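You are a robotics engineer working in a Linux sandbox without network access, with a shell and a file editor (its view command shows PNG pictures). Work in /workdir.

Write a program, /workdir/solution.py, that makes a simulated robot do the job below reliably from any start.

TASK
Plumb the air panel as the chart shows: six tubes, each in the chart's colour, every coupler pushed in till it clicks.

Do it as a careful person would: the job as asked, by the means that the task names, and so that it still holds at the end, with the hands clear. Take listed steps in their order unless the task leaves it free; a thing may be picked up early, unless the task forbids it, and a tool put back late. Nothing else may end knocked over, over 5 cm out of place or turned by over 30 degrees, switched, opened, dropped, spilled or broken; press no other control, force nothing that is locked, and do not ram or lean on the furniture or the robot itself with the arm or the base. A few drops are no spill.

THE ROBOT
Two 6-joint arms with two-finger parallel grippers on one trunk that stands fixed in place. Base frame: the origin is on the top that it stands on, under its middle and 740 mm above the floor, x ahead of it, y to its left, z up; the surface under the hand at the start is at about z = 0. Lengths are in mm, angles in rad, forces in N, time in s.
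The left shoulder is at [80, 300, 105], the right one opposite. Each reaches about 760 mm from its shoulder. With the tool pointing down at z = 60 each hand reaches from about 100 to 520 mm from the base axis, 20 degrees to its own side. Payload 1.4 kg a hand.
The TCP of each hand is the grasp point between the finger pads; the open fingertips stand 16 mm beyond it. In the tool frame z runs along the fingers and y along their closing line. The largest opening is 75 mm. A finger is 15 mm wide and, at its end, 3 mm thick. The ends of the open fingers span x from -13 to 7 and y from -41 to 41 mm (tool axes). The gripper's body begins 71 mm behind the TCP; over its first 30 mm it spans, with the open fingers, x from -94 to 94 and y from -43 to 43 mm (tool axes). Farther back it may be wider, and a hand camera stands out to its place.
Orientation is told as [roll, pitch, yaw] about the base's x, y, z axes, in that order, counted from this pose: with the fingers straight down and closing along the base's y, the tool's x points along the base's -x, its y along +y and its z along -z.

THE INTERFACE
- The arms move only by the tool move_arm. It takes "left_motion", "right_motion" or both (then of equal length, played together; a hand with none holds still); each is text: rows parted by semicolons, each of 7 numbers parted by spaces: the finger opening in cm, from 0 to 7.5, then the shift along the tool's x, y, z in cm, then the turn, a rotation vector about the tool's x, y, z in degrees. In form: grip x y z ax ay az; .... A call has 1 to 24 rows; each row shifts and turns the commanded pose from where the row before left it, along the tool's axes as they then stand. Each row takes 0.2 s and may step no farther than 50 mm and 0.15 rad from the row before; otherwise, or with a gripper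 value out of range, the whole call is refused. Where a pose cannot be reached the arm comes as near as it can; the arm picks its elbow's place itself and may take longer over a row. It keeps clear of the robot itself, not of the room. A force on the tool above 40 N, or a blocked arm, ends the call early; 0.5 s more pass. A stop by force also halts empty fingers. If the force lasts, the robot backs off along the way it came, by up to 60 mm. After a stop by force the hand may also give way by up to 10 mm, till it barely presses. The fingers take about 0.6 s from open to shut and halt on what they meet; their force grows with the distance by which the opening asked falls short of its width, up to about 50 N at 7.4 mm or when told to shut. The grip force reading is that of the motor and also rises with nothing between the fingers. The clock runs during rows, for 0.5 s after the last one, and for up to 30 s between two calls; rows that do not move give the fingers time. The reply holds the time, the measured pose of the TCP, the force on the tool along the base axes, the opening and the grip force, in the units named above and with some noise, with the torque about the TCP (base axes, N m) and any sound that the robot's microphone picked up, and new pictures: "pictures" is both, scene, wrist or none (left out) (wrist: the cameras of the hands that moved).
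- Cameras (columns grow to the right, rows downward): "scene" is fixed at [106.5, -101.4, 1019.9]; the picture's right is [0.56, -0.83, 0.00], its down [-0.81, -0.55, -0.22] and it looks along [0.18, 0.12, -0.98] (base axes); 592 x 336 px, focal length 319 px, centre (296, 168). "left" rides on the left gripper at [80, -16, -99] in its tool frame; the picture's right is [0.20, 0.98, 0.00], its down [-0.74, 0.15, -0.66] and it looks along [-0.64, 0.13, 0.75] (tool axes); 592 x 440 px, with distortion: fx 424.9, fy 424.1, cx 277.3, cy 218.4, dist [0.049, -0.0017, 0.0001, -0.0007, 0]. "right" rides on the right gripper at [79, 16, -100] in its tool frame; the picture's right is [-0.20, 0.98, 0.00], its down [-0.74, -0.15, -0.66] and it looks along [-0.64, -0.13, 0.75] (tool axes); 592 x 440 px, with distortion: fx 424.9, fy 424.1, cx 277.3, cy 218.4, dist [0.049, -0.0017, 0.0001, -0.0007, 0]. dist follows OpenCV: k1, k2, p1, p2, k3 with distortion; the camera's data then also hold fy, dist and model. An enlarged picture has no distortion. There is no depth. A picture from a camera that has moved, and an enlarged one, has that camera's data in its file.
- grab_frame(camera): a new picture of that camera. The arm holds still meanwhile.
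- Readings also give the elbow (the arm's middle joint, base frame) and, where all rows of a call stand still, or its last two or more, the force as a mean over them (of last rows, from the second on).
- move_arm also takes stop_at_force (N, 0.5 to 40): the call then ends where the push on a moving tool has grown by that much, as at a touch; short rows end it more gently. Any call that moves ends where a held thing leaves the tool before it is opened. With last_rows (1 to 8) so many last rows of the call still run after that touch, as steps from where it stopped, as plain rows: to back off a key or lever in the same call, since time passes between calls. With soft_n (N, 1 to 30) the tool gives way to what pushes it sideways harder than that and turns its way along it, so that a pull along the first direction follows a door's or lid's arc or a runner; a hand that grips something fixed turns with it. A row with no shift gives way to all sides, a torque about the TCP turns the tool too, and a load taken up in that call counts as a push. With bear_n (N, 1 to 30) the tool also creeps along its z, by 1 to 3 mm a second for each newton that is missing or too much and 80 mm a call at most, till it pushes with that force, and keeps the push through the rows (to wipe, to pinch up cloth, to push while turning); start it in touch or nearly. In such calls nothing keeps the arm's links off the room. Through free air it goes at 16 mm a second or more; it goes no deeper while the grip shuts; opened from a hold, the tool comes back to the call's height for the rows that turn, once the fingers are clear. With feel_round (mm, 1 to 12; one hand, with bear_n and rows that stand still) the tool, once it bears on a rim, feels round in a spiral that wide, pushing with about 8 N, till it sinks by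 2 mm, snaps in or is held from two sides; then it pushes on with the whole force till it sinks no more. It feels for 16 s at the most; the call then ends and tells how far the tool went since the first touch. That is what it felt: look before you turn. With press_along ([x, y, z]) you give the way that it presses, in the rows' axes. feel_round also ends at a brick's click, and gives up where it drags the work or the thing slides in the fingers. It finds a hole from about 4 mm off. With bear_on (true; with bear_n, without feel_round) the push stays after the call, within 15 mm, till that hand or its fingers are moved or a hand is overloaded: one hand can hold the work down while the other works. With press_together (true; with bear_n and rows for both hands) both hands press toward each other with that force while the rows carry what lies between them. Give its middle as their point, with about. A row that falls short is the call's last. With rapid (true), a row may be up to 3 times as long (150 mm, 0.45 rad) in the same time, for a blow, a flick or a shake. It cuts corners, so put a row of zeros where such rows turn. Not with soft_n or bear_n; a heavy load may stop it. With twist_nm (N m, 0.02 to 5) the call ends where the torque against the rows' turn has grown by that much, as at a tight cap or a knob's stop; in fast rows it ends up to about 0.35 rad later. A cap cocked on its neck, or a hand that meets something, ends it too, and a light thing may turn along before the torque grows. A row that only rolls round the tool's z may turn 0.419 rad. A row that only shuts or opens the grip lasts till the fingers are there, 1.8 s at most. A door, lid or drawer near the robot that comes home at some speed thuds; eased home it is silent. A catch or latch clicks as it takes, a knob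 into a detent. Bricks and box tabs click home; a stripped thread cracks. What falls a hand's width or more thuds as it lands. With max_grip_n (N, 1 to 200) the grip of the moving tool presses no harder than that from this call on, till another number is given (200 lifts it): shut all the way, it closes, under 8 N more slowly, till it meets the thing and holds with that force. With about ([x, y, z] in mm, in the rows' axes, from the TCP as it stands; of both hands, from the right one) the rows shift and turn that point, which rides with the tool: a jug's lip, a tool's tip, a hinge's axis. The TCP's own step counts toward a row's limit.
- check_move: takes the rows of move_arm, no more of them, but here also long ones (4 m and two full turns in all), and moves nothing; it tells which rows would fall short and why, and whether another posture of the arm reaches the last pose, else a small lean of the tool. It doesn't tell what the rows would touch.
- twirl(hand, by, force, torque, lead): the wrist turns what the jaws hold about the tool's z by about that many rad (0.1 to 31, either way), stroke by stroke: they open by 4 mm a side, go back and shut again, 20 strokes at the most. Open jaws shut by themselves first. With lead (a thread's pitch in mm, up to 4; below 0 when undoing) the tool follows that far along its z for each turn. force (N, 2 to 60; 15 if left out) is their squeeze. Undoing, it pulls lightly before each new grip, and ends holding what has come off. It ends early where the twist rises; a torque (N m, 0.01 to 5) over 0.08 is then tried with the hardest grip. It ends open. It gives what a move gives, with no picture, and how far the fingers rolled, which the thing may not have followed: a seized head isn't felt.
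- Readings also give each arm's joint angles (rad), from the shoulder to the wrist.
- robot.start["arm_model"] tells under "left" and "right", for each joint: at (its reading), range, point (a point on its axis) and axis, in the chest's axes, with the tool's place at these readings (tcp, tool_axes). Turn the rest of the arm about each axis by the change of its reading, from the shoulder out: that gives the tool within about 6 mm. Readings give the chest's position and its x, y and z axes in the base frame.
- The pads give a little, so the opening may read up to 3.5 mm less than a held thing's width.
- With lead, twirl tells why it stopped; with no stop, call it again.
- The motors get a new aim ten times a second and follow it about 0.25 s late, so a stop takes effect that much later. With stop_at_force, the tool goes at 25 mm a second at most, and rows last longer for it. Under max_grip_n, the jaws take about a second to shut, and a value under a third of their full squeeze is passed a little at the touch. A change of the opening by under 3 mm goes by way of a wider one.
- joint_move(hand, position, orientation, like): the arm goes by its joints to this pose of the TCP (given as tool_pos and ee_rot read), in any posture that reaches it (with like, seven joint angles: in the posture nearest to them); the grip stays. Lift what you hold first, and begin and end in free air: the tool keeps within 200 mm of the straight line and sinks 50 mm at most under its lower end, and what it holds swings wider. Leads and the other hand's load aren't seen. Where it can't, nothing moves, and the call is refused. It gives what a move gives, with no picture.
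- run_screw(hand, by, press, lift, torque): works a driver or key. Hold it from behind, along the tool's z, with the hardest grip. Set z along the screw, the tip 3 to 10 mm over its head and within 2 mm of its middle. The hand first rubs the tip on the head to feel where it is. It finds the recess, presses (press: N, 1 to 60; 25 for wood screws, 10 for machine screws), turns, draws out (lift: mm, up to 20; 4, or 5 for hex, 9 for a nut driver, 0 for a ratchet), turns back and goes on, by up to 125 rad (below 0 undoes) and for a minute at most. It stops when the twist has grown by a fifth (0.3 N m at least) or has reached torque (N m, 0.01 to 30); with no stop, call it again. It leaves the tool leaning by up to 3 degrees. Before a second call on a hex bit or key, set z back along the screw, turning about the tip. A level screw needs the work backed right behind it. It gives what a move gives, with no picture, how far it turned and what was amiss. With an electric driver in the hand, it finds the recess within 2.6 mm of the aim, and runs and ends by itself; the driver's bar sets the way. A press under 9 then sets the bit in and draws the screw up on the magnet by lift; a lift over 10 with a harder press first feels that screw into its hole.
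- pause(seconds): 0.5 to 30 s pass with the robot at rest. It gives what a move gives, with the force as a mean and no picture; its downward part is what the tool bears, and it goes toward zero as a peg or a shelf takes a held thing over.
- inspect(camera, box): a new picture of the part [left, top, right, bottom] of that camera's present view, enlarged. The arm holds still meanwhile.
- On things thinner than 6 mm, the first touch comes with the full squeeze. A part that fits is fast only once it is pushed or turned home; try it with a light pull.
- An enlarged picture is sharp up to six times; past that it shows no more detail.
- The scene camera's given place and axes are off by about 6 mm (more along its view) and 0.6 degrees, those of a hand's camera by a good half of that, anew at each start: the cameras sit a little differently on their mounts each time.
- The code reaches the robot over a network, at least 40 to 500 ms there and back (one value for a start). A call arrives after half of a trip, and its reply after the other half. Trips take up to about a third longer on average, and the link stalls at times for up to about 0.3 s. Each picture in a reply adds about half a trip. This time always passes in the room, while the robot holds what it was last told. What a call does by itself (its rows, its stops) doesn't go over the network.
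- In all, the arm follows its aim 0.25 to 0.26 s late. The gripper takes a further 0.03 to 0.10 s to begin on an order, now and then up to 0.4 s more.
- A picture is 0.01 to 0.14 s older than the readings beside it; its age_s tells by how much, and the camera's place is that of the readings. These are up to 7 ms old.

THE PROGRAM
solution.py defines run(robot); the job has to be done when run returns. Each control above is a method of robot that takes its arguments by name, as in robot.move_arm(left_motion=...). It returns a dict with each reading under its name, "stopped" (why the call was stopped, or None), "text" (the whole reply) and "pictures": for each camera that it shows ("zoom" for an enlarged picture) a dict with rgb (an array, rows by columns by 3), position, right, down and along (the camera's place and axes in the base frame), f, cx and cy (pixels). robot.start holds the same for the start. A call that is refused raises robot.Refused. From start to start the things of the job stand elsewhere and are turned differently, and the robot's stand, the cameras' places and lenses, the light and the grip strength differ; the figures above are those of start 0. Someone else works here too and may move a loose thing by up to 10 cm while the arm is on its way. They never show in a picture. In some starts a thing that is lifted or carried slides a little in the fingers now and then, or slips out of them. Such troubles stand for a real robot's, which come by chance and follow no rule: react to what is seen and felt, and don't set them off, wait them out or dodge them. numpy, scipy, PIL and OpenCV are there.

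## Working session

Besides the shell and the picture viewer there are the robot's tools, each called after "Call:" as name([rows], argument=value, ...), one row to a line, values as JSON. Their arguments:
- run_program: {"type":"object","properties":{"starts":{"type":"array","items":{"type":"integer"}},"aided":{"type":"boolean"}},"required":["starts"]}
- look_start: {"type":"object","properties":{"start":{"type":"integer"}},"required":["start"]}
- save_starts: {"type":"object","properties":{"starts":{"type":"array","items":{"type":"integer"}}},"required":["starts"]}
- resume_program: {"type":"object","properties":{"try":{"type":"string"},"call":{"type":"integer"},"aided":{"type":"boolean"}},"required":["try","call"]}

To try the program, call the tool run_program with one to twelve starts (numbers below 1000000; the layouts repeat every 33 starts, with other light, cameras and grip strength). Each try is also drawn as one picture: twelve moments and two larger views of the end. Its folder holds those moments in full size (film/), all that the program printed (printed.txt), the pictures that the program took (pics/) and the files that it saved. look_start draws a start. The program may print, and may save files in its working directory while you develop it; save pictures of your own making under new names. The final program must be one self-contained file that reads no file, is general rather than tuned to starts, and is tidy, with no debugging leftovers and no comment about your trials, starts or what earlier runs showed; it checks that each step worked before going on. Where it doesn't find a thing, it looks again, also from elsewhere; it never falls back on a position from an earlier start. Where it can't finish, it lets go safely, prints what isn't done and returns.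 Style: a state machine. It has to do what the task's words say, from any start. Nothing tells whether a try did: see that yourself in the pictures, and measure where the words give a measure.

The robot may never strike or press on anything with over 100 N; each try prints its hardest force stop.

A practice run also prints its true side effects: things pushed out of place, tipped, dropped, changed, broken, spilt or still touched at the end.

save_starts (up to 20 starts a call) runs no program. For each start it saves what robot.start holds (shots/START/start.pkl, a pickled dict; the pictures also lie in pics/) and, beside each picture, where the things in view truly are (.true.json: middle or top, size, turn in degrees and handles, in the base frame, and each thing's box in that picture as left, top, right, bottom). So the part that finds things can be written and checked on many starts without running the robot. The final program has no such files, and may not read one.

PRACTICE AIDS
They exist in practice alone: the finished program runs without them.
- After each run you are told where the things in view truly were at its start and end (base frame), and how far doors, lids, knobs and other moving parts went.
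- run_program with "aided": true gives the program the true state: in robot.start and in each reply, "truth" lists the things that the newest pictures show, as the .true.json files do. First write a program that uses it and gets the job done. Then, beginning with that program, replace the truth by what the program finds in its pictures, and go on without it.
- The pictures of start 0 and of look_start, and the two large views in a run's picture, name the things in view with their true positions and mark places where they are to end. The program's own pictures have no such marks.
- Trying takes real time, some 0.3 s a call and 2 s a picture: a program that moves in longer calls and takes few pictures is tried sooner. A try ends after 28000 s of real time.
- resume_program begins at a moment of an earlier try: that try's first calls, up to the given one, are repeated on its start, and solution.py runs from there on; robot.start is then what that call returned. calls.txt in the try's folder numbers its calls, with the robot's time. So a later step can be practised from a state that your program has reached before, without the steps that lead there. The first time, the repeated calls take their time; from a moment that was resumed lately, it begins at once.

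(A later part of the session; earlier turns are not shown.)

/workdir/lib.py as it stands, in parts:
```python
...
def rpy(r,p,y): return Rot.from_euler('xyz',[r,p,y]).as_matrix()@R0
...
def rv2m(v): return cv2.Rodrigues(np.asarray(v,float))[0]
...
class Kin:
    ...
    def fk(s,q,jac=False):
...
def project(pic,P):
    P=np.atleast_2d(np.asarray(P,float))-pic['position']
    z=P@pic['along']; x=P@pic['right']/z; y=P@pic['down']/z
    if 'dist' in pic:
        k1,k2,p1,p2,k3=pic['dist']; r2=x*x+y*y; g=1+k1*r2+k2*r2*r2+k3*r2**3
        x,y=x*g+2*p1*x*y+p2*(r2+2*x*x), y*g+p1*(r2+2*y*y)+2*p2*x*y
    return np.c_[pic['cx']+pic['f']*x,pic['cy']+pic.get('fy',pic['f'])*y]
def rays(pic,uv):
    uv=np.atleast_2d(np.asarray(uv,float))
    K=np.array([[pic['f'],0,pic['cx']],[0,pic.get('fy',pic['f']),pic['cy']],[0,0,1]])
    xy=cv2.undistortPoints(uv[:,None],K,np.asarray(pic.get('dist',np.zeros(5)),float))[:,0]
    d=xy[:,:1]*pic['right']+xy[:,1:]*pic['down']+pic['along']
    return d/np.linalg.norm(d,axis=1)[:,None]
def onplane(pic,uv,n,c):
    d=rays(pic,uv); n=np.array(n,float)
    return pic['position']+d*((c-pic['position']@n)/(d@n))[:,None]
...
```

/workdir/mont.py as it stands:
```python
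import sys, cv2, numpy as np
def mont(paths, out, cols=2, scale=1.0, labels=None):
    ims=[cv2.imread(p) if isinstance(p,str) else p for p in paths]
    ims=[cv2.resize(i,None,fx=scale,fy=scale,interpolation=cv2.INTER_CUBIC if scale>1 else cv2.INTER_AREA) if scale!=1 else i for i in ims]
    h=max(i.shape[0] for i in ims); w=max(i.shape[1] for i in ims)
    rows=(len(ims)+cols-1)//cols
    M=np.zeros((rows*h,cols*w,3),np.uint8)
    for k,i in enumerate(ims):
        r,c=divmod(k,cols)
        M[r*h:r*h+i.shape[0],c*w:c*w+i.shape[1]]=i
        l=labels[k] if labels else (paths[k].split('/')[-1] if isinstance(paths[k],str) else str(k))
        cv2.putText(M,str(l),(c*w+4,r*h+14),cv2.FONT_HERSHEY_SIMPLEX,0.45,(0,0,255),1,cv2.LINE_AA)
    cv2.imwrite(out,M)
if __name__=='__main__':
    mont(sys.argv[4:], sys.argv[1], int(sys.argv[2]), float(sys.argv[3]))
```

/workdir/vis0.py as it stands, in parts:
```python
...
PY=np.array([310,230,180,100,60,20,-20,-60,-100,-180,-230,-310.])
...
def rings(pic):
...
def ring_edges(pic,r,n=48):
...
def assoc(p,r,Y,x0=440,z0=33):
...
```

```bash
cd /workdir; cat > fit0.py <<'EOF'
from vis0 import *
import sys
np.set_printoptions(precision=2,suppress=True,linewidth=200)
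def centre(p,r):
    e=ring_edges(p,r); P=onplane(p,e,[1,0,0],460)[:,1:]
    (y,z),_,_=cv2.fitEllipse(P.astype(np.float32)-P.mean(0).astype(np.float32))
    return project(p,[460,y+P[:,0].mean(),z+P[:,1].mean()])[0]
def load(run):
    L=pickle.load(open(f'runs/{run}/log.pkl','rb')); D=[]
    K={h:Kin(L[0][1],h) for h in ('left','right')}
    for n,(t,rep) in enumerate(L):
        for h in ('left','right'):
            p=rep['pictures'].get(h)
            if p is None: continue
            r=rings(p)
            if len(r)<1: continue
            f=cv2.GaussianBlur(p['rgb'].astype(np.float32),(0,0),0.6); p['_w']=f[...,0]-f[...,2]
            C=np.array([centre(p,x) for x in r]); 
            q=np.array(rep[h+'_joint angles'])[J]; qp=np.array(L[max(n-1,0)][1][h+'_joint angles'])[J]
            pc={k:v for k,v in p.items() if k not in('rgb','_w')}
            D.append(dict(n=n,h=h,pic=pc,C=C,r=r,q=q,dq=q-qp,tcp=np.array(rep[h+'_tool_pos']),R=rpy(*rep[h+'_ee_rot'])))
    return K,D
if __name__=='__main__':
  for run in ('006_start2','006_start13','006_start28'):
    K,D=load(run); pickle.dump((K,D),open(f'v/{run}.pkl','wb')); print(run,len(D),sum(len(d['C']) for d in D))
EOF
python3 fit0.py
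cat > fit1.py <<'EOF'
from fit0 import *
def prep(K,d):
    k=K[d['h']]; p,R,Jm=k.fk(d['q'],True); d['J']=Jm
    # gravity torque proxies: point masses on wrist, gripper and fore-arm
    pts=[];Rr=np.eye(3);t=np.zeros(3)
    for i in range(6):
        pts.append(Rr@k.pt[i]+t); Ri=rv2m(k.ax[i]*(d['q'][i]-k.at[i])); t=t+Rr@(k.pt[i]-Ri@k.pt[i]); Rr=Rr@Ri
    M=[(1,(pts[1]+pts[2])/2,1.0),(2,(pts[2]+pts[3])/2,.8),(3,(pts[3]+pts[4])/2,.4),(4,pts[5],.4),(5,p+R@[-44,0,-100],.6)]
    d['tau']=np.array([sum(m*9.81e-3*np.cross(c-pts[j],[0,0,-1])@Jm[3:,j] for l,c,m in M if l>=j) for j in range(6)])
def campose(d,a,model):
    dq=a[:6].copy()
    if 'g' in model: dq=dq+a[12:18]*d['tau']
    if 'b' in model: dq=dq+a[18:24]*np.sign(d['dq'])
    if 't' in model: dq=dq+a[24:30]*np.tanh(d['tau']/.05)
    if 's' in model: dq=dq+a[30:36]*(d['q']-[0,.4,1.8,.6,1.57,0])
    k=d['K']; p0,R0_=k.fk(d['q']); p1,R1=k.fk(d['q']+dq); dR=R1@R0_.T
    pic=dict(d['pic']); Rc=d['R']@rv2m(a[9:12])@d['R'].T
    pic['position']=d['tcp']+(p1-p0)+dR@(pic['position']-d['tcp']+d['R']@a[6:9])
    for n in('right','down','along'): pic[n]=dR@Rc@pic[n]
    return pic
SIG=np.r_[[.05]*6,[3]*3,[.006]*3,[.01]*6,[.01]*6,[.01]*6,[.02]*6]
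def ports(P): return np.c_[P[0]-np.sin(P[3])*PY,P[1]+np.cos(P[3])*PY,np.full(12,P[2])]
for run in ('006_start2','006_start13','006_start28'):
  K,D=pickle.load(open(f'v/{run}.pkl','rb'))
  for d in D: prep(K,d); d['K']=K[d['h']]
  P0=np.array([462,0,30,0.])
  for h in ('left','right'):
    Dh=[d for d in D if d['h']==h]
    x=np.r_[np.zeros(36),P0]
    def res(x,Ds,model):
        W=ports(x[36:]); out=[x[:36]/SIG*.3,(x[36:]-P0)/[20,20,3,.03]*.3]
        for d in Ds: out.append((project(campose(d,x,model),W[d['id']])-d['C']).ravel())
        return np.concatenate(out)
    for d in Dh: d['id']=assoc(d['pic'],d['r'],PY,462,30)
    Ds=[d for d in Dh if len(d['C'])>=3 or d['n']==0]
    x=least_squares(res,x,args=(Ds,''),loss='cauchy',f_scale=10,x_scale=np.r_[SIG,5,5,5,.01],max_nfev=15).x
    for d in Dh: d['id']=np.linalg.norm(project(campose(d,x,''),ports(x[36:]))[None]-d['C'][:,None],axis=2).argmin(1)
    for model in ('','g','gb','gbt','gbts'):
        s=least_squares(res,x,args=(Dh,model),loss='soft_l1',f_scale=.5,x_scale=np.r_[SIG,5,5,5,.01],max_nfev=15); x=s.x
        e=s.fun[40:]; print(run,h,model,'med %.2f rms %.2f'%(np.median(abs(e))*1.48,np.std(e)),'P',x[36:],'off',np.degrees(x[:6]),'cam',x[6:9],np.degrees(x[9:12]))
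        if model=='gbts': print('  g',np.degrees(x[12:18]),'b',np.degrees(x[18:24]),'t',np.degrees(x[24:30]),'s',x[30:36]*100)
EOF
time python3 fit1.py
```

```text
006_start2 82 268
006_start13 82 281
006_start28 80 249
006_start2 left  med 0.99 rms 1.13 P [449.91  -8.71  35.97   0.  ] off [-0.07  0.76 -0.3  -1.05  0.14 -2.42] cam [-2.91 -1.25 -3.63] [ 0.05 -0.24 -0.17]
006_start2 left g med 0.77 rms 1.02 P [449.42  -8.76  33.22   0.  ] off [ 0.04 -0.39  0.19 -1.35  0.14 -2.29] cam [-3.71 -1.65  1.29] [-0.2  -0.14 -0.07]
006_start2 left gb med 0.57 rms 0.75 P [452.25  -7.94  32.79   0.01] off [-0.1  -0.18 -0.65 -1.44  0.13 -2.27] cam [-5.91 -0.83  0.79] [-0.06 -0.08  0.01]
006_start2 left gbt med 0.50 rms 0.71 P [449.88 -10.52  33.37  -0.  ] off [ 0.27 -0.12 -0.75 -0.17  0.13 -2.25] cam [-5.87 -0.85  0.03] [-0.05 -0.11  0.03]
006_start2 left gbts med 0.49 rms 0.67 P [449.89  -9.3   33.91   0.  ] off [ 0.03 -1.69  0.81 -0.46  0.13 -2.23] cam [-6.18 -1.2  -0.07] [-0.06 -0.06  0.06]
  g [-0.    0.24 -0.08  0.48 -1.23 -0.  ] b [-0.06 -0.04 -0.02 -0.03 -0.11 -0.15] t [-0.   -0.06  0.03 -0.84  0.12 -0.01] s [ 0.29 -2.25 -0.4  -0.53 -1.95  0.02]
006_start2 right  med 1.00 rms 1.06 P [451.02 -10.75  32.67  -0.01] off [-0.65  1.55 -0.24 -0.79  0.12  4.21] cam [-3.95  1.32 -2.7 ] [-0.18  0.25 -0.01]
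006_start2 right g med 0.96 rms 1.03 P [450.2   -9.87  27.93  -0.01] off [-0.49  1.31 -0.15 -0.93  0.16  4.24] cam [-3.3   1.54  2.07] [-0.13  0.03 -0.01]
006_start2 right gb med 0.54 rms 0.81 P [452.01 -11.59  27.8   -0.01] off [-0.7   1.07 -0.87 -0.82  0.1   4.41] cam [-4.43  1.54  3.31] [-0.04 -0.04 -0.09]
006_start2 right gbt med 0.54 rms 0.79 P [451.19 -10.56  27.06  -0.01] off [-0.58  0.99 -0.83 -1.77  0.1   4.4 ] cam [-4.16  1.62  4.28] [-0.04 -0.09 -0.11]
006_start2 right gbts med 0.50 rms 0.79 P [449.7   -9.83  29.65  -0.01] off [-0.49  0.83 -1.64 -1.09  0.09  4.33] cam [-4.38  1.7   3.74] [-0.02  0.01 -0.11]
  g [-0.    0.05  0.29 -0.05  0.14 -0.  ] b [-0.1  -0.04 -0.02 -0.02 -0.09 -0.06] t [ 0.    0.03 -0.06  1.15  0.07 -0.01] s [ 0.18  0.4   0.19 -0.49 -1.62  0.16]
006_start13 left  med 1.06 rms 1.17 P [441.82 -20.25  35.33  -0.03] off [ 1.96  0.56 -0.05 -1.56  0.52 -2.95] cam [ 0.59 -3.3  -0.96] [-0.25 -0.11  0.12]
006_start13 left g med 0.89 rms 1.09 P [447.03 -13.45  33.3   -0.01] off [ 1.   -0.54 -0.21 -1.96  0.47 -3.02] cam [-0.51 -3.59  2.56] [-0.42  0.12  0.1 ]
006_start13 left gb med 0.68 rms 0.70 P [453.38  -7.1   33.5    0.  ] off [ 0.19 -0.17 -0.6  -1.84  0.52 -2.94] cam [-1.89 -2.33  1.89] [-0.31  0.13  0.15]
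006_start13 left gbt med 0.68 rms 0.69 P [452.83  -7.63  33.49   0.  ] off [ 0.26 -0.15 -0.53 -2.7   0.52 -2.98] cam [-1.78 -2.42  2.07] [-0.3   0.09  0.12]
006_start13 left gbts med 0.60 rms 0.68 P [451.57  -6.39  35.58   0.  ] off [ 0.04 -1.87  1.16 -2.64  0.52 -3.06] cam [-2.05 -2.57  0.63] [-0.27  0.15  0.1 ]
  g [ 0.    0.25 -0.16  0.34  0.12 -0.  ] b [-0.11 -0.04 -0.02 -0.03 -0.07 -0.16] t [-0.   -0.07  0.05  1.11  0.03 -0.1 ] s [ 0.47 -2.15 -0.26 -0.34 -0.5   0.29]
006_start13 right  med 0.56 rms 0.87 P [456.33 -20.41  42.48  -0.02] off [-1.4   1.05 -1.21  0.12  0.07 -1.36] cam [-3.13 -0.24 -7.29] [ 0.17 -0.74  0.05]
006_start13 right g med 0.56 rms 0.85 P [456.35 -20.79  40.22  -0.02] off [-1.44  0.84 -0.64  0.05  0.1  -1.34] cam [-2.85 -0.06 -4.67] [ 0.18 -0.85  0.05]
006_start13 right gb med 0.47 rms 0.70 P [454.53 -17.72  39.82  -0.02] off [-1.04  0.76 -1.59  0.21  0.06 -1.35] cam [-3.02  0.15 -3.89] [ 0.22 -0.87  0.05]
006_start13 right gbt med 0.44 rms 0.66 P [453.57 -16.71  38.42  -0.01] off [-0.96  0.72 -1.42  0.22  0.04 -1.46] cam [-2.57  0.32 -2.61] [ 0.21 -0.94  0.08]
006_start13 right gbts med 0.41 rms 0.64 P [454.09 -18.46  38.5   -0.02] off [-1.18  1.07 -1.42  0.4   0.05 -1.36] cam [-2.93  0.36 -2.13] [ 0.25 -0.86  0.05]
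  g [-0.   -0.06  0.11  0.28 -0.98 -0.  ] b [-0.07 -0.   -0.   -0.01 -0.04 -0.05] t [ 0.    0.04 -0.05 -0.01  0.15 -0.04] s [ 0.14  1.01 -0.24 -0.48 -1.7  -0.15]
006_start28 left  med 1.08 rms 1.48 P [427.01  -8.97  40.63   0.01] off [-0.3  -0.01  0.17  4.17  0.6   2.58] cam [5.03 1.1  2.09] [-0.11 -0.34 -0.09]
006_start28 left g med 0.97 rms 1.36 P [430.49  -5.71  36.37   0.02] off [-0.71 -0.81 -0.18  3.69  0.48  2.56] cam [4.99 0.83 9.34] [-0.48 -0.41 -0.1 ]
006_start28 left gb med 0.53 rms 0.76 P [428.23 -10.33  36.06   0.  ] off [-0.09 -0.22  0.02  3.38  0.53  2.53] cam [0.8  1.51 4.61] [-0.1  -0.13  0.01]
006_start28 left gbt med 0.50 rms 0.75 P [427.27 -11.29  36.2   -0.  ] off [ 0.05 -0.19  0.02  3.15  0.54  2.55] cam [0.87 1.5  4.57] [-0.09 -0.16  0.03]
006_start28 left gbts med 0.53 rms 0.70 P [431.23  -7.19  36.67   0.01] off [-0.58 -1.57  1.36  2.53  0.59  2.7 ] cam [0.23 1.32 4.2 ] [-0.06 -0.09  0.06]
  g [-0.    0.21 -0.13  0.82 -0.19  0.  ] b [-0.16 -0.06 -0.03 -0.02 -0.13 -0.17] t [ 0.   -0.06  0.05  0.82  0.02  0.02] s [-0.01 -2.41 -0.41 -0.44 -1.72 -0.39]
006_start28 right  med 0.78 rms 0.97 P [444.   -10.58  42.56  -0.  ] off [ 0.91  0.39 -0.47  0.55  2.8   2.31] cam [-6.16 -3.39  1.25] [-0.38 -0.03  0.17]
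006_start28 right g med 0.78 rms 0.95 P [444.82 -10.8   41.01  -0.  ] off [ 0.81  0.47 -0.33  0.56  2.69  2.29] cam [-5.52 -2.91  3.83] [-0.29 -0.15  0.21]
006_start28 right gb med 0.69 rms 0.83 P [443.97  -9.92  42.39   0.  ] off [ 0.99  0.35 -0.43  0.68  2.69  2.36] cam [-6.54 -3.45  2.99] [-0.32 -0.15  0.11]
006_start28 right gbt med 0.60 rms 0.78 P [445.06 -11.71  39.69  -0.  ] off [ 0.61  0.22 -0.48  0.71  2.64  2.22] cam [-5.86 -2.92  5.77] [-0.26 -0.25  0.12]
006_start28 right gbts med 0.58 rms 0.74 P [445.27 -11.59  38.92  -0.  ] off [ 0.78  2.4  -2.96  0.97  2.74  2.38] cam [-6.67 -3.11  7.48] [-0.28 -0.11  0.14]
  g [ 0.   -0.31  0.49  0.04 -0.48  0.  ] b [-0.06 -0.01 -0.02  0.01 -0.03 -0.11] t [-0.    0.09 -0.1   0.36  0.26  0.07] s [-0.13  4.01 -0.1  -0.87 -0.83 -0.58]
real	2m37.736s
user	2m58.103s
sys	0m0.133s
```

```bash
cd /workdir; python3 - <<'EOF'
from vis0 import *
from mont import mont
np.set_printoptions(precision=2,suppress=True,linewidth=200)
S=[pickle.load(open(f'shots/{s}/start.pkl','rb')) for s in list(range(34))+[40,66]]
for h in ('left','right'):
    A=[]
    for st in S:
        p=st['pictures'][h]; R=rpy(*st[h+'_ee_rot'])
        A.append(np.r_[R.T@(p['position']-st[h+'_tool_pos']),R.T@p['right'],R.T@p['down'],R.T@p['along']])
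    A=np.array(A); print(h,np.round(A.mean(0),4).tolist(),A.std(0))
L=pickle.load(open('runs/006_start28/log.pkl','rb'))
ims=[]
for h in ('left','right'):
  for n in (1,2,3):
    p=L[n][1]['pictures'][h]; R=rpy(*L[n][1][h+'_ee_rot']); t=np.array(L[n][1][h+'_tool_pos']); g=L[n][1][h+'_finger_gap']
    for sg in (-1,1):
        P=np.array([[x,sg*(g/2+dy),16] for x in (-7.5,0,7.5) for dy in (0,3)])
        uv=project(p,t+P@R.T); c=np.round(uv.mean(0)).astype(int)
        im=cv2.resize(p['rgb'][c[1]-30:c[1]+40,c[0]-30:c[0]+30,::-1],None,fx=5,fy=5,interpolation=cv2.INTER_CUBIC)
        im=(255*(im/255.)**.6).astype(np.uint8)
        for u in uv: cv2.circle(im,tuple(((u-c+30)*5).astype(int)),2,(0,0,255),-1)
        ims.append(im)
mont(ims,'v/a.png',6)
EOF
```

```text
left [78.9847, -16.3762, -98.9683, 0.2032, 0.9791, -0.0001, -0.7384, 0.1532, -0.6567, -0.643, 0.1335, 0.7542] [0.69 0.74 0.28 0.   0.   0.   0.   0.   0.   0.   0.   0.  ]
right [78.9533, 16.35, -99.228, -0.2025, 0.9793, 0.0, -0.7386, -0.1527, -0.6566, -0.643, -0.133, 0.7543] [0.46 0.29 0.46 0.   0.   0.   0.   0.   0.   0.   0.   0.  ]
```

View /workdir/v/a.png

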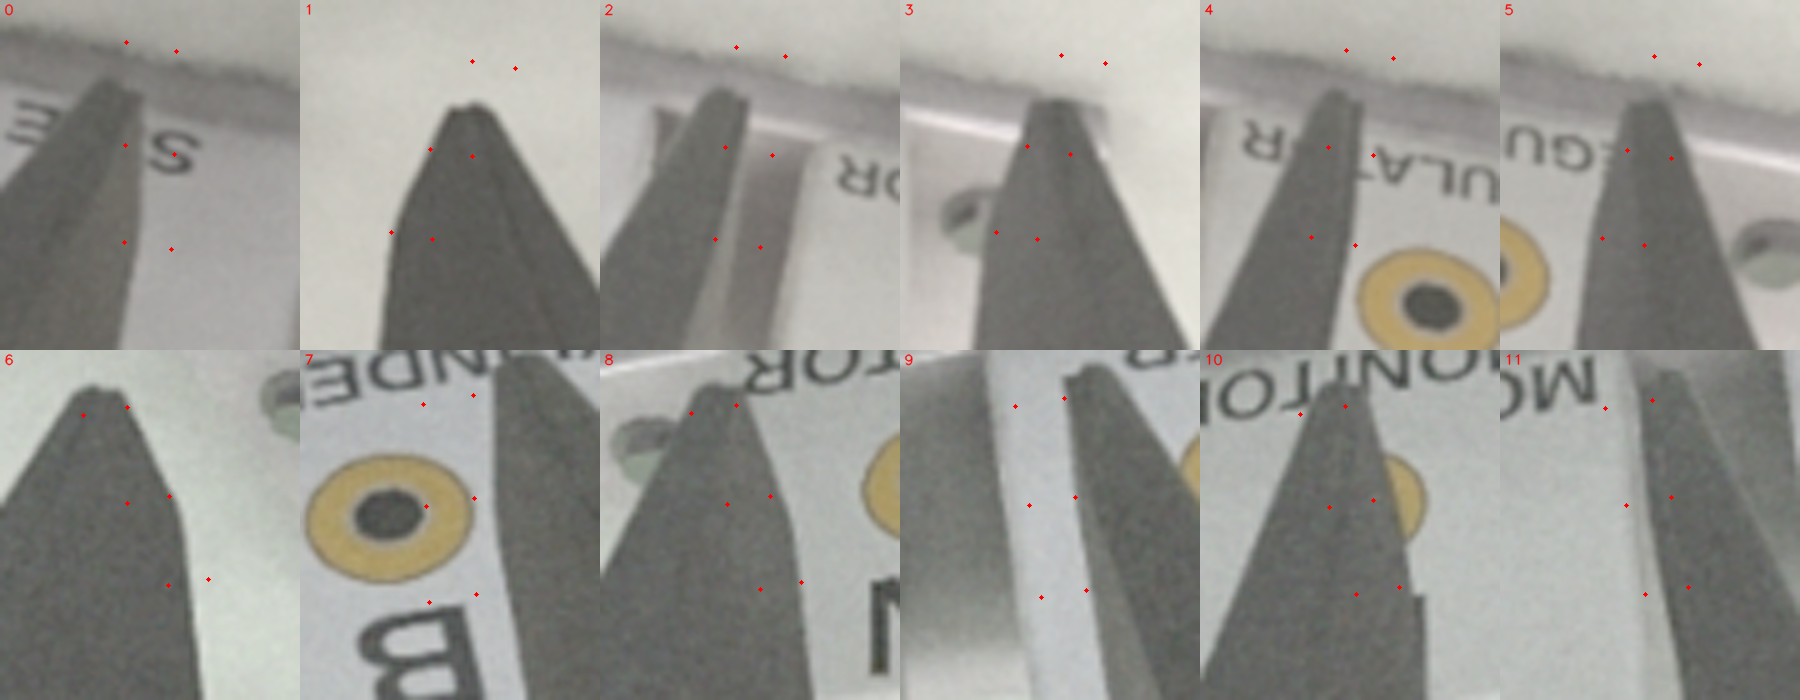

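```bash
cd /workdir; python3 - <<'EOF'
from vis0 import *
np.set_printoptions(precision=2,suppress=True,linewidth=200)
def rel(st,h):
    p=st['pictures'][h]; R=rpy(*st[h+'_ee_rot']); M=R.T@np.c_[p['right'],p['down'],p['along']]
    return np.r_[R.T@(p['position']-st[h+'_tool_pos']),np.degrees(Rot.from_matrix(M).as_euler('xyz'))]
for run in ('006_start28','006_start2'):
  L=pickle.load(open(f'runs/{run}/log.pkl','rb'))
  for h in ('left','right'):
    A=np.array([rel(r,h) for t,r in L]); print(run,h,A.mean(0),A.std(0)); print(A[:5])
for s in range(8):
    st=pickle.load(open(f'shots/{s}/start.pkl','rb')); print(s,rel(st,'left'),rel(st,'right'))
EOF
```

```text
006_start28 left [ 79.53 -15.79 -99.33 -41.06   0.01  78.27] [0.25 0.19 0.19 0.04 0.04 0.03]
[[ 79.24 -15.94 -98.99 -41.05   0.05  78.33]
 [ 79.55 -15.73 -99.61 -41.05   0.04  78.26]
 [ 79.27 -15.59 -99.51 -41.01  -0.06  78.29]
 [ 79.28 -15.62 -99.28 -41.05   0.02  78.29]
 [ 79.5  -15.62 -99.24 -41.05   0.01  78.27]]
006_start28 right [ 79.09  16.67 -99.35 -41.07   0.02 101.68] [0.18 0.12 0.14 0.03 0.03 0.03]
[[ 79.03  16.74 -99.31 -41.04   0.   101.68]
 [ 79.39  16.72 -99.27 -41.09   0.07 101.62]
 [ 79.28  16.6  -99.52 -41.08   0.05 101.67]
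 [ 79.28  16.8  -99.48 -41.09  -0.04 101.68]
 [ 79.28  16.8  -99.48 -41.09  -0.04 101.69]]
006_start2 left [ 79.6  -16.87 -97.83 -41.05   0.04  78.28] [0.22 0.21 0.17 0.04 0.04 0.03]
[[ 78.93 -16.74 -98.18 -41.08   0.09  78.25]
 [ 79.22 -16.83 -98.14 -40.98   0.    78.34]
 [ 79.65 -17.   -97.81 -41.08  -0.01  78.29]
 [ 79.65 -17.1  -97.77 -41.1    0.07  78.29]
 [ 79.65 -17.1  -97.77 -41.09   0.07  78.27]]
006_start2 right [ 78.87  16.16 -99.14 -41.02   0.04 101.71] [0.14 0.15 0.12 0.03 0.04 0.03]
[[ 78.85  15.99 -99.22 -41.03   0.02 101.68]
 [ 78.85  16.1  -99.08 -41.05   0.07 101.73]
 [ 78.97  16.2  -99.   -41.04   0.02 101.72]
 [ 78.97  16.2  -99.   -41.04   0.02 101.72]
 [ 78.88  16.2  -98.97 -41.04   0.02 101.72]]
0 [ 79.44 -15.76 -98.17 -40.97  -0.04  78.24] [ 78.6   16.4  -99.47 -40.97  -0.02 101.74]
1 [ 79.89 -16.98 -99.01 -41.04  -0.01  78.23] [ 79.33  16.44 -99.52 -41.02  -0.   101.68]
2 [ 78.93 -16.74 -98.18 -41.08   0.09  78.25] [ 78.85  15.99 -99.22 -41.03   0.02 101.68]
3 [ 78.33 -16.74 -99.04 -41.    -0.05  78.28] [ 78.72  15.82 -99.31 -40.91  -0.07 101.63]
4 [ 80.23 -16.34 -98.85 -41.04  -0.01  78.31] [ 79.83  16.44 -98.75 -41.03   0.04 101.71]
5 [ 78.93 -15.34 -98.88 -41.07  -0.    78.28] [ 78.86  16.71 -99.29 -41.06   0.02 101.73]
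6 [ 78.22 -15.72 -99.15 -40.93  -0.    78.29] [ 78.45  16.46 -99.43 -40.89  -0.08 101.72]
7 [ 79.53 -15.84 -98.81 -41.16  -0.01  78.39] [ 78.93  16.34 -99.77 -41.17   0.08 101.74]
```

Call:
save_starts(starts=[100,101,102,103,104,105,106,107,108,109,110,111,112,113,114,115,116,117,118,119])

```text
shots/100: start.pkl, pics/000_scene.true.json, pics/000_right.true.json, pics/000_left.true.json
shots/101: start.pkl, pics/000_scene.true.json, pics/000_right.true.json, pics/000_left.true.json
shots/102: start.pkl, pics/000_scene.true.json, pics/000_right.true.json, pics/000_left.true.json
shots/103: start.pkl, pics/000_scene.true.json, pics/000_right.true.json, pics/000_left.true.json
shots/104: start.pkl, pics/000_scene.true.json, pics/000_right.true.json, pics/000_left.true.json
shots/105: start.pkl, pics/000_scene.true.json, pics/000_right.true.json, pics/000_left.true.json
shots/106: start.pkl, pics/000_scene.true.json, pics/000_right.true.json, pics/000_left.true.json
shots/107: start.pkl, pics/000_scene.true.json, pics/000_right.true.json, pics/000_left.true.json
shots/108: start.pkl, pics/000_scene.true.json, pics/000_right.true.json, pics/000_left.true.json
shots/109: start.pkl, pics/000_scene.true.json, pics/000_right.true.json, pics/000_left.true.json
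shots/110: start.pkl, pics/000_scene.true.json, pics/000_right.true.json, pics/000_left.true.json
shots/111: start.pkl, pics/000_scene.true.json, pics/000_right.true.json, pics/000_left.true.json
shots/112: start.pkl, pics/000_scene.true.json, pics/000_right.true.json, pics/000_left.true.json
shots/113: start.pkl, pics/000_scene.true.json, pics/000_right.true.json, pics/000_left.true.json
shots/114: start.pkl, pics/000_scene.true.json, pics/000_right.true.json, pics/000_left.true.json
shots/115: start.pkl, pics/000_scene.true.json, pics/000_right.true.json, pics/000_left.true.json
shots/116: start.pkl, pics/000_scene.true.json, pics/000_right.true.json, pics/000_left.true.json
shots/117: start.pkl, pics/000_scene.true.json, pics/000_right.true.json, pics/000_left.true.json
shots/118: start.pkl, pics/000_scene.true.json, pics/000_right.true.json, pics/000_left.true.json
shots/119: start.pkl, pics/000_scene.true.json, pics/000_right.true.json, pics/000_left.true.json
```

```bash
cd /workdir; cat > tips.py <<'EOF'
from vis0 import *
import glob
np.set_printoptions(precision=2,suppress=True,linewidth=200)
def tip_pixel(rgb,uv,up):
    """uv: expected tip; up: unit direction in the picture in which the finger points"""
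    side=np.array([-up[1],up[0]]); s=np.arange(-32,32,.25); t=np.arange(-30,45,.25)
    P=uv-t[:,None,None]*up+s[None,:,None]*side-.5
    g=cv2.GaussianBlur(rgb.astype(np.float32).max(2),(0,0),.6)
    w=cv2.remap(g,P[...,0].astype(np.float32),P[...,1].astype(np.float32),cv2.INTER_LINEAR)
    dark=np.percentile(w[-40:],15); light=np.percentile(w[:160],50)
    m=(w<(dark+light)/2).astype(np.uint8)
    m=cv2.morphologyEx(m,cv2.MORPH_OPEN,cv2.getStructuringElement(cv2.MORPH_ELLIPSE,(17,17)))
    n,lab,st,_=cv2.connectedComponentsWithStats(m)
    if n<2: return None
    k=1+st[1:,4].argmax(); m=lab==k; wd=m.sum(1)/4; top=np.argmax(wd>=6)
    if top<4 or top>220: return None
    if not (8<wd[top+16]<17 and 15<wd[top+60]<32): return None
    c=(m[top+8:top+32]*s).sum()/m[top+8:top+32].sum()
    return uv-t[top]*up+c*side
if __name__=='__main__':
  S=[pickle.load(open(f,'rb')) for f in sorted(glob.glob('shots/*/start.pkl'))]
  out={}
  for h,sg in (('left',-1),('right',1)):
    A=[]
    for st in S:
        p=st['pictures'][h]; R=rpy(*st[h+'_ee_rot']); t=np.array(st[h+'_tool_pos']); row=[]
        M=R.T@np.c_[p['right'],p['down'],p['along']]
        cam=dict(p,position=np.array([79,16.4*sg,-99.1]),right=M[:,0],down=M[:,1],along=M[:,2])
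        for f in (sg,-sg):
            uv=project(cam,[[6,f*39,15],[6,f*40.5,5]]); up=uv[0]-uv[1]; up/=np.linalg.norm(up)
            r=tip_pixel(p['rgb'],uv[0],up); row.append(None if r is None else rays(cam,r)[0]*[1,sg,1])
        if all(r is not None for r in row):
            a,b=row; # tips differ by 78 mm in y
            l=np.linalg.lstsq(np.c_[a,-b],[0,78,0],rcond=None); 
            A.append(np.r_[np.array([79,16.4,-99.1])+(a*l[0][0]+b*l[0][1])/2, (a*l[0][0]-b*l[0][1])[[0,2]]])
    A=np.array(A); print(h,len(A),len(S),'mean',A.mean(0),'med',np.median(A,0),'sd',A.std(0))
  for run in ('006_start28','006_start2','006_start13'):
   L=pickle.load(open(f'runs/{run}/log.pkl','rb'))
   for h,sg in (('left',-1),('right',1)):
    for n in (0,1,2):
        st=L[n][1]; g=st[h+'_finger_gap']/2+1.5
        p=st['pictures'][h]; R=rpy(*st[h+'_ee_rot']); row=[]
        M=R.T@np.c_[p['right'],p['down'],p['along']]
        cam=dict(p,position=np.array([79,16.4*sg,-99.1]),right=M[:,0],down=M[:,1],along=M[:,2])
        for f in (sg,-sg):
            uv=project(cam,[[6,f*g,15],[6,f*(g+1.5),5]]); up=uv[0]-uv[1]; up/=np.linalg.norm(up)
            r=tip_pixel(p['rgb'],uv[0],up); row.append(None if r is None else rays(cam,r)[0]*[1,sg,1])
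        if all(r is not None for r in row):
            a,b=row; l=np.linalg.lstsq(np.c_[a,-b],[0,2*g,0],rcond=None)
            print(run,h,n,np.r_[np.array([79,16.4,-99.1])+(a*l[0][0]+b*l[0][1])/2, (a*l[0][0]-b*l[0][1])[[0,2]]])
EOF
python3 tips.py
```

```text
left 37 56 mean [ 2.32 -0.61 19.09  0.56  0.36] med [ 3.16 -0.55 18.74  0.54  0.34] sd [2.9  2.2  3.19 0.28 0.18]
right 32 56 mean [ 2.23 -0.3  19.94  0.64  0.41] med [ 2.48 -0.16 19.29  0.65  0.41] sd [2.92 1.96 2.6  1.05 0.67]
006_start2 left 0 [ 7.65 -0.5  19.03 -0.02 -0.01]
006_start2 left 1 [ 7.67 -0.21 19.35  0.07  0.04]
006_start2 right 1 [ 7.1  -1.17 17.17  0.39  0.24]
006_start13 left 0 [ 4.85 -2.1  18.16  0.56  0.35]
006_start13 left 1 [ 4.89 -2.25 18.28  0.56  0.35]
006_start13 left 2 [-1.33 -7.16 33.33  3.94  2.3 ]
006_start13 right 0 [ 6.63  0.68 21.89  0.51  0.3 ]
006_start13 right 1 [ 6.6   0.65 21.87  0.56  0.34]
```

```bash
cd /workdir; cat > core.py <<'EOF'
import numpy as np, cv2
from scipy.optimize import least_squares
from scipy.ndimage import map_coordinates
from scipy.spatial.transform import Rotation

FINGERS_DOWN = np.diag([-1.0, 1.0, -1.0])
JOINTS = [0, 1, 3, 4, 5, 6]
PORT_Y = np.array([310, 230, 180, 100, 60, 20, -20, -60, -100, -180, -230, -310.0])
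PORT_Z = 35.0
RING_R = 9.0

def unit(v):
    v = np.asarray(v, float)
    return v / np.linalg.norm(v, axis=-1, keepdims=True)
def turn(v): return Rotation.from_rotvec(v).as_matrix()
def turn_of(R): return Rotation.from_matrix(R).as_rotvec()
def attitude(roll, pitch, yaw): return Rotation.from_euler('xyz', [roll, pitch, yaw]).as_matrix() @ FINGERS_DOWN
def angles_of(R): return Rotation.from_matrix(R @ FINGERS_DOWN).as_euler('xyz')

class View:
    def __init__(self, pic):
        self.rgb = pic['rgb']
        self.f = np.array([pic['f'], pic.get('fy', pic['f'])], float)
        self.c = np.array([pic['cx'], pic['cy']], float)
        self.dist = np.asarray(pic.get('dist', np.zeros(5)), float)
        self.pos = np.asarray(pic['position'], float)
        self.axes = np.c_[pic['right'], pic['down'], pic['along']]
    def pixels(self, xy):
        k1, k2, p1, p2, k3 = self.dist
        x, y = xy[..., 0], xy[..., 1]
        r2 = x * x + y * y
        g = 1 + r2 * (k1 + r2 * (k2 + r2 * k3))
        return self.c + self.f * np.stack([x * g + 2 * p1 * x * y + p2 * (r2 + 2 * x * x), y * g + p1 * (r2 + 2 * y * y) + 2 * p2 * x * y], -1)
    def slopes(self, uv):
        uv = np.asarray(uv, float)
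        xy = (uv - self.c) / self.f
        for _ in range(5):
            xy = xy + (uv - self.pixels(xy)) / self.f
        return xy
    def project(self, P):
        C = (np.asarray(P, float) - self.pos) @ self.axes
        return self.pixels(C[..., :2] / np.maximum(C[..., 2:], 1.0))
    def rays(self, uv):
        xy = self.slopes(uv)
        return np.concatenate([xy, np.ones_like(xy[..., :1])], -1) @ self.axes.T
    def meet(self, uv, point, normal):
        d = self.rays(uv)
        return self.pos + d * (((point - self.pos) @ normal) / (d @ normal))[..., None]

def sample(img, uv):
    uv = np.asarray(uv, np.float32) - 0.5
    flat = uv.reshape(-1, uv.shape[-2], 2)
    out = cv2.remap(img, flat[..., 0], flat[..., 1], cv2.INTER_LINEAR, borderMode=cv2.BORDER_REPLICATE)
    return out.reshape(uv.shape[:-1] + img.shape[2:])

def warmth(rgb):
    f = cv2.GaussianBlur(rgb.astype(np.float32), (0, 0), 0.7)
    w = (f[..., 0] - f[..., 2]) / (f.sum(2) / 3 + 10)
    return w - np.median(w[f.max(2) > np.percentile(f.max(2), 45)])

def find_rings(view):
    """Whole brass rings: (slopes of the centre, depth by size)."""
    w = warmth(view.rgb)
    f = cv2.GaussianBlur(view.rgb.astype(np.float32), (0, 0), 0.6)
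    chroma = f[..., 0] - f[..., 2]
    found = []
    for level in (0.42, 0.3, 0.58):
        contours, tree = cv2.findContours((w > level).astype(np.uint8), cv2.RETR_CCOMP, cv2.CHAIN_APPROX_NONE)
        for c, node in zip(contours, tree[0] if contours else []):
            if node[3] >= 0 or node[2] < 0 or len(c) < 25: continue
            (x, y), (a, b), t = cv2.fitEllipse(c)
            mid = np.array([x, y]) + 0.5
            if any(np.linalg.norm(mid - m) < 6 for m, _, _ in found) or b > 2.2 * a: continue
            t = np.radians(t); E = np.array([[np.cos(t), np.sin(t)], [-np.sin(t), np.cos(t)]])
            if np.std(np.linalg.norm((c[:, 0] + 0.5 - mid) @ E.T / [a / 2, b / 2], axis=1)) * b / 2 > 0.6: continue
            th = np.linspace(0, 2 * np.pi, 48, endpoint=False)
            e = np.c_[np.cos(th) * (a + 1) / 2, np.sin(th) * (b + 1) / 2] @ E
            s = np.linspace(-1, 1, 29) * min(3.5, a / 7)
            v = sample(chroma, mid + e[:, None] + unit(e)[:, None] * s[:, None])
            hi, lo = v[:, :3].mean(1, keepdims=True), v[:, -3:].mean(1, keepdims=True)
            if np.min(hi - lo) < 0.3 * np.median(hi - lo): continue
            edge = mid + e + unit(e) * (s[0] + np.trapezoid(np.clip((v - lo) / (hi - lo), 0, 1), s, axis=1))[:, None]
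            d = view.rays(mid); n = unit(np.r_[1.0, 0, 0])
            P = view.meet(edge, view.pos + 200 * d, n) - (view.pos + 200 * d)
            (y, z), (p, q), _ = cv2.fitEllipse(P[:, 1:].astype(np.float32))
            if q > 1.35 * p: continue
            centre = view.project(view.pos + 200 * d + [0, y, z])
            found.append((mid, view.slopes(centre), 200 * 2 * RING_R / np.sqrt(p * q)))
    return [(xy, depth) for _, xy, depth in found]

class Chain:
    """The arm's kinematics from its model."""
    MASSES = (1.0, 0.8, 0.4, 0.4, 0.6)
    def __init__(self, start, side):
        m = start['arm_model'][side]
        chest = np.array(start['chest position'])
        self.at = np.array(m['at'])[JOINTS]
        self.range = np.array(m['range'])[JOINTS]
        self.point = np.array(m['point'])[JOINTS] + chest
        self.axis = unit(np.array(m['axis'])[JOINTS])
        self.tcp = np.array(m['tcp']) + chest
        self.tool = Rotation.from_matrix(np.array(m['tool_axes']).T).as_matrix()
        self.cross = np.array([np.cross(np.eye(3), a) for a in self.axis])
    def forward(self, q):
        q = np.atleast_2d(q)
        R = np.tile(np.eye(3), (len(q), 1, 1)); t = np.zeros((len(q), 3)); points, axes = [], []
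        for i in range(6):
            points.append(R @ self.point[i] + t); axes.append(R @ self.axis[i])
            a = (q[:, i] - self.at[i])[:, None, None]; K = self.cross[i]
            R = R @ (np.eye(3) + np.sin(a) * K + (1 - np.cos(a)) * (K @ K))
            t = points[-1] - R @ self.point[i]
        return R @ self.tcp + t, R @ self.tool, np.stack(points, 1), np.stack(axes, 1)
    def jacobian(self, q):
        p, R, points, axes = (x[0] for x in self.forward(q))
        return p, R, np.vstack([np.cross(axes, p - points).T, axes.T])
    def inverse(self, p, R, q=None):
        q = np.array(self.at if q is None else q, float)
        for _ in range(60):
            p1, R1, J = self.jacobian(q)
            e = np.r_[p - p1, 200 * turn_of(R @ R1.T)]; J[3:] *= 200
            if np.abs(e).max() < 0.01:
                return q, np.minimum(q - self.range[:, 0], self.range[:, 1] - q).min()
            dq = np.linalg.solve(J.T @ J + 4 * np.eye(6), J.T @ e)
            q = q + dq * min(1, 0.4 / np.abs(dq).max())
        return q, -1.0
    def load(self, q):
        p, R, pts, axes = self.forward(q)
        where = [(pts[:, 1] + pts[:, 2]) / 2, (pts[:, 2] + pts[:, 3]) / 2, (pts[:, 3] + pts[:, 4]) / 2, pts[:, 5], p + R @ [-44.0, 0, -100]]
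        return np.stack([sum(m * 9.81e-3 * (np.cross(c - pts[:, j], [0, 0, -1.0]) * axes[:, j]).sum(1) for m, c in zip(self.MASSES[j - 1:], where[j - 1:])) for j in (1, 2, 3)], 1)

class Hand:
    SPREAD = np.r_[np.radians([1, 1, 1, 3, 2, 3]), np.radians([0.2, 0.2, 0.4]), 3, 3, 3, np.radians([0.3, 0.3, 0.3])]
    def __init__(self, start, side):
        self.side = side; self.chain = Chain(start, side)
        self.error = np.zeros(15); self.expected = np.zeros(15); self.spread = self.SPREAD.copy(); self.sightings = []
        self.read(start)
        v = View(start['pictures'][side])
        self.mount_pos = self.R.T @ (v.pos - self.p); self.mount_axes = Rotation.from_matrix(self.R.T @ v.axes).as_matrix()
        self.opening = self.gap
    def read(self, reply):
        s = self.side
        self.p = np.array(reply[s + '_tool_pos']); self.R = attitude(*reply[s + '_ee_rot'])
        self.q = np.array(reply[s + '_joint angles'])[JOINTS]; self.gap = reply[s + '_finger_gap']
        self.force = np.array(reply[s + '_wrist_force'])
    def correction(self, q, error, load=None):
        q = np.atleast_2d(q)
        dq = np.tile(error[:6], (len(q), 1)); dq[:, 1:4] += error[6:9] * (self.chain.load(q) if load is None else load)
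        p0, R0, _, _ = self.chain.forward(q); p1, R1, _, _ = self.chain.forward(q + dq)
        return p1 - p0, R1 @ R0.transpose(0, 2, 1)
    def pose(self):
        dp, dR = self.correction(self.q, self.error)
        return self.p + dp[0], dR[0] @ self.R
    def as_read(self, p, R):
        q, p1, R1 = self.q, p, R
        for _ in range(3):
            q, margin = self.chain.inverse(p1, R1, q)
            dp, dR = self.correction(q, self.error)
            p1, R1 = p - dp[0], dR[0].T @ R
        return p1, R1, q, margin
    def mount(self, error=None):
        error = self.error if error is None else error
        return self.mount_pos + error[9:12], turn(error[12:15]) @ self.mount_axes
    def view(self, pic):
        v = View(pic); p, R = self.pose(); mp, mR = self.mount()
        v.pos, v.axes = p + R @ mp, R @ mR
        return v
    def note(self, ports, slopes):
        for k, xy in zip(ports, slopes):
            self.sightings.append(np.r_[self.q, self.p, self.R.ravel(), self.chain.load(self.q)[0], k, xy])
    def misfit(self, error, panel):
        S = np.array(self.sightings)
        dp, dR = self.correction(S[:, :6], error, S[:, 18:21]); R = dR @ S[:, 9:18].reshape(-1, 3, 3); mp, mR = self.mount(error)
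        C = np.einsum('ni,nij->nj', port_places(panel)[S[:, 21].astype(int)] - (S[:, 6:9] + dp + R @ mp), R @ mR)
        return ((C[:, :2] / C[:, 2:] - S[:, 22:24]) * C[:, 2:]).ravel()

def port_places(panel):
    x, y, yaw = panel
    return np.c_[x - np.sin(yaw) * PORT_Y, y + np.cos(yaw) * PORT_Y, np.full(12, PORT_Z)]

def calibrate(hands, panel):
    hands = [h for h in hands if h.sightings]
    def residuals(x):
        out = [[x[2] / 0.05]]
        for i, h in enumerate(hands):
            e = x[3 + 15 * i:18 + 15 * i]
            r = h.misfit(e, x[:3]) / 0.8
            out += [(e - h.expected) / h.spread, r / (1 + r * r / 9) ** 0.25]
        return np.concatenate(out)
    x = least_squares(residuals, np.concatenate([panel] + [h.error for h in hands]), x_scale=np.concatenate([[5, 5, 0.01]] + [h.spread for h in hands]), max_nfev=20).x
    for i, h in enumerate(hands): h.error = x[3 + 15 * i:18 + 15 * i]
    return x[:3]

def name_rings(view, rings):
    """Port numbers by the pattern of the gaps."""
    if len(rings) < 4: return None
    P = view.pos + np.array([np.r_[xy, 1] * d for xy, d in rings]) @ view.axes.T
    along = np.linalg.svd(P - P.mean(0))[2][0]; along *= np.sign(along[1])
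    s = (P - P.mean(0)) @ along; tries = []
    for scale in (0.95, 0.975, 1, 1.025, 1.05):
        for shift in np.arange(-130, 131, 2.0):
            y = P[:, 1].mean() - shift + s * scale
            k = np.abs(y[:, None] - PORT_Y).argmin(1)
            tries.append((np.sqrt(np.mean((y - PORT_Y[k]) ** 2)), tuple(k)))
    cost, best = min(tries)
    rival = min(c for c, k in tries if k != best)
    if cost > 4 or rival < 2 * cost + 2 or len(set(best)) < len(best): return None
    return list(best), np.r_[P[:, 0].mean(), (P[:, 1] - PORT_Y[list(best)]).mean(), 0]

def match_rings(view, rings, panel, within):
    C = (port_places(panel) - view.pos) @ view.axes; ks, xys = [], []
    for xy, depth in rings:
        miss = np.linalg.norm(C[:, :2] - xy * C[:, 2:], axis=1); k = miss.argmin()
        if miss[k] < within and abs(depth / C[k, 2] - 1) < 0.15: ks.append(k); xys.append(xy)
    return ks, xys

class Rig:
    def __init__(self, robot, model=None):
        self.robot = robot; model = model or robot.start
        self.hands = {s: Hand(model, s) for s in ('left', 'right')}
        for h in self.hands.values(): h.read(robot.start)
        self.reply = robot.start; self.log = [('start', robot.start)]; self.panel = None; self.verbose = True
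    def rec(self, tag, r, sides=()):
        self.log.append((tag, r))
        if 'time' in r:
            self.reply = r
            for h in self.hands.values(): h.read(r)
        for s in sides if self.verbose else ():
            h = self.hands[s]; p, R = h.pose()
            print(len(self.log) - 1, tag, 't=%.1f' % r['time'], s[0], np.round(p, 1), np.round(np.degrees(angles_of(R)), 1), 'F', h.force, 'gap', h.gap, r['stopped'] or '')
        for l in r['text'].split('\n'):
            if not l.startswith(('time', 'left_', 'right_', 'chest', 'left joints', 'right joints', 'taken')) and 'times; it' not in l: print('   >>', l)
        return r
    def rows(self, h, way, step=30, rest=0):
        p0, R0 = h.p, h.R; out = []
        for p, R in way:
            p, R, _, margin = h.as_read(np.asarray(p, float), R)
            if margin < 0.02: print('!! unreachable', p)
            rv = turn_of(R0.T @ R); n = int(max(1, np.ceil(np.linalg.norm(p - p0) / step), np.ceil(np.linalg.norm(rv) / 0.12)))
            for _ in range(n):
                out.append(np.r_[h.opening / 10, R0.T @ (p - p0) / n / 10, np.degrees(rv / n)]); R0 = R0 @ turn(rv / n)
            p0 = p
        return out + [np.r_[h.opening / 10, np.zeros(6)]] * rest
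    def move(self, tag, ways, opening=None, step=30, rest=0, pictures='none', **kw):
        M = {}
        for s, way in ways.items():
            h = self.hands[s]
            if opening is not None: h.opening = opening
            M[s] = self.rows(h, way, step, rest)
        n = max(map(len, M.values()))
        a = {s + '_motion': '; '.join(' '.join('%.4f' % x for x in row) for row in m + [np.r_[self.hands[s].opening / 10, np.zeros(6)]] * (n - len(m))) for s, m in M.items()}
        return self.rec(tag, self.robot.move_arm(pictures=pictures, **a, **kw), M)
    def zoom(self, s, P, w):
        h = self.hands[s]; v = h.view(self.lens[s]); u = v.project(P)
        box = np.round([u[0] - w, u[1] - w * .743, u[0] + w, u[1] + w * .743]).astype(int).tolist()
        return self.rec('zoom', self.robot.inspect(camera=s, box=box))
    def survey(self):
        self.lens = self.robot.start['pictures']; waiting = []
        for x, y, z, pitch, yaw in ((330, 300, 130, -.35, -.25), (260, 220, 140, -.1, .15), (300, 170, 110, -.5, -.35), (380, 190, 70, -.5, .2), (380, 280, 80, -.45, 0)):
            r = self.move('survey', {s: [([x, y * g, z], attitude(0, pitch, yaw * g))] for s, g in (('left', 1), ('right', -1))}, opening=0, pictures='wrist')
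            for s, h in self.hands.items():
                v = h.view(r['pictures'][s]); rings = find_rings(v); named = name_rings(v, rings)
                print('   rings', s, len(rings), named)
                if named:
                    h.note(named[0], [xy for xy, _ in rings])
                    if self.panel is None: self.panel = named[1]
                else: waiting.append((h, r, rings))
        self.panel = calibrate(self.hands.values(), self.panel)
        for h, r, rings in waiting:
            h.read(r); h.note(*match_rings(h.view(r['pictures'][h.side]), rings, self.panel, 15)); h.read(self.reply)
        self.panel = calibrate(self.hands.values(), self.panel)
        print('panel', self.panel)
        for h in self.hands.values(): print(h.side, len(h.sightings), np.round(np.degrees(h.error[:9]), 2), np.round(h.error[9:12], 1), 'rms', np.std(h.misfit(h.error, self.panel)))
EOF
cat > solution.py <<'EOF'
import sys, pickle; sys.path.insert(0,'/workdir')
from core import *
np.set_printoptions(precision=2,suppress=True,linewidth=200)
def run(robot):
    g=Rig(robot)
    try:
        # tips as measured before for this start
        for s,t in (('left',[7.67,0.35,19.2]),('right',[7.1,-1.17,17.17])):
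            h=g.hands[s]; h.expected[9:12]=np.array([2.3,0.45 if s=='left' else -.45,19.4])-t; h.spread[9:12]=.5
        g.survey()
        g.move('tips',{s:[([260,y,90],attitude(0,-.2,0))] for s,y in (('left',440),('right',-300))},opening=75,rest=3)
        for gap in (75,40,14,0):
            g.move('gap',{s:[] for s in g.hands},opening=gap,rest=5)
            for s,h in g.hands.items():
                p,R=h.pose()
                for sg in ((-1,1) if gap>20 else (0,)): g.zoom(s,p+R@[2,sg*(gap/2+2),6],62)
        g.move('up',{'right':[([330,-330,120],attitude(0,-.3,0))]})
        h=g.hands['left']; c=np.array([380,174,7.]); yaw=np.radians(11); ax=np.array([np.cos(yaw),np.sin(yaw),0]); R=attitude(0,-.45,yaw)
        tip=lambda P,R:P-R@[0,0,16]
        g.move('over',{'left':[(tip(c-3*ax+[0,0,30],R),R)]},opening=32,pictures='wrist')
        g.move('low',{'left':[(tip(c-3*ax+[0,0,3],R),R)]},pictures='wrist')
        g.move('touch',{'left':[(tip(c-3*ax+[0,0,-17],R),R)]},step=2,stop_at_force=8,pictures='wrist')
    finally: pickle.dump(g.log,open('log.pkl','wb')); pickle.dump((g.hands,g.panel),open('cal.pkl','wb'))
EOF
```

```text
(no output)
```

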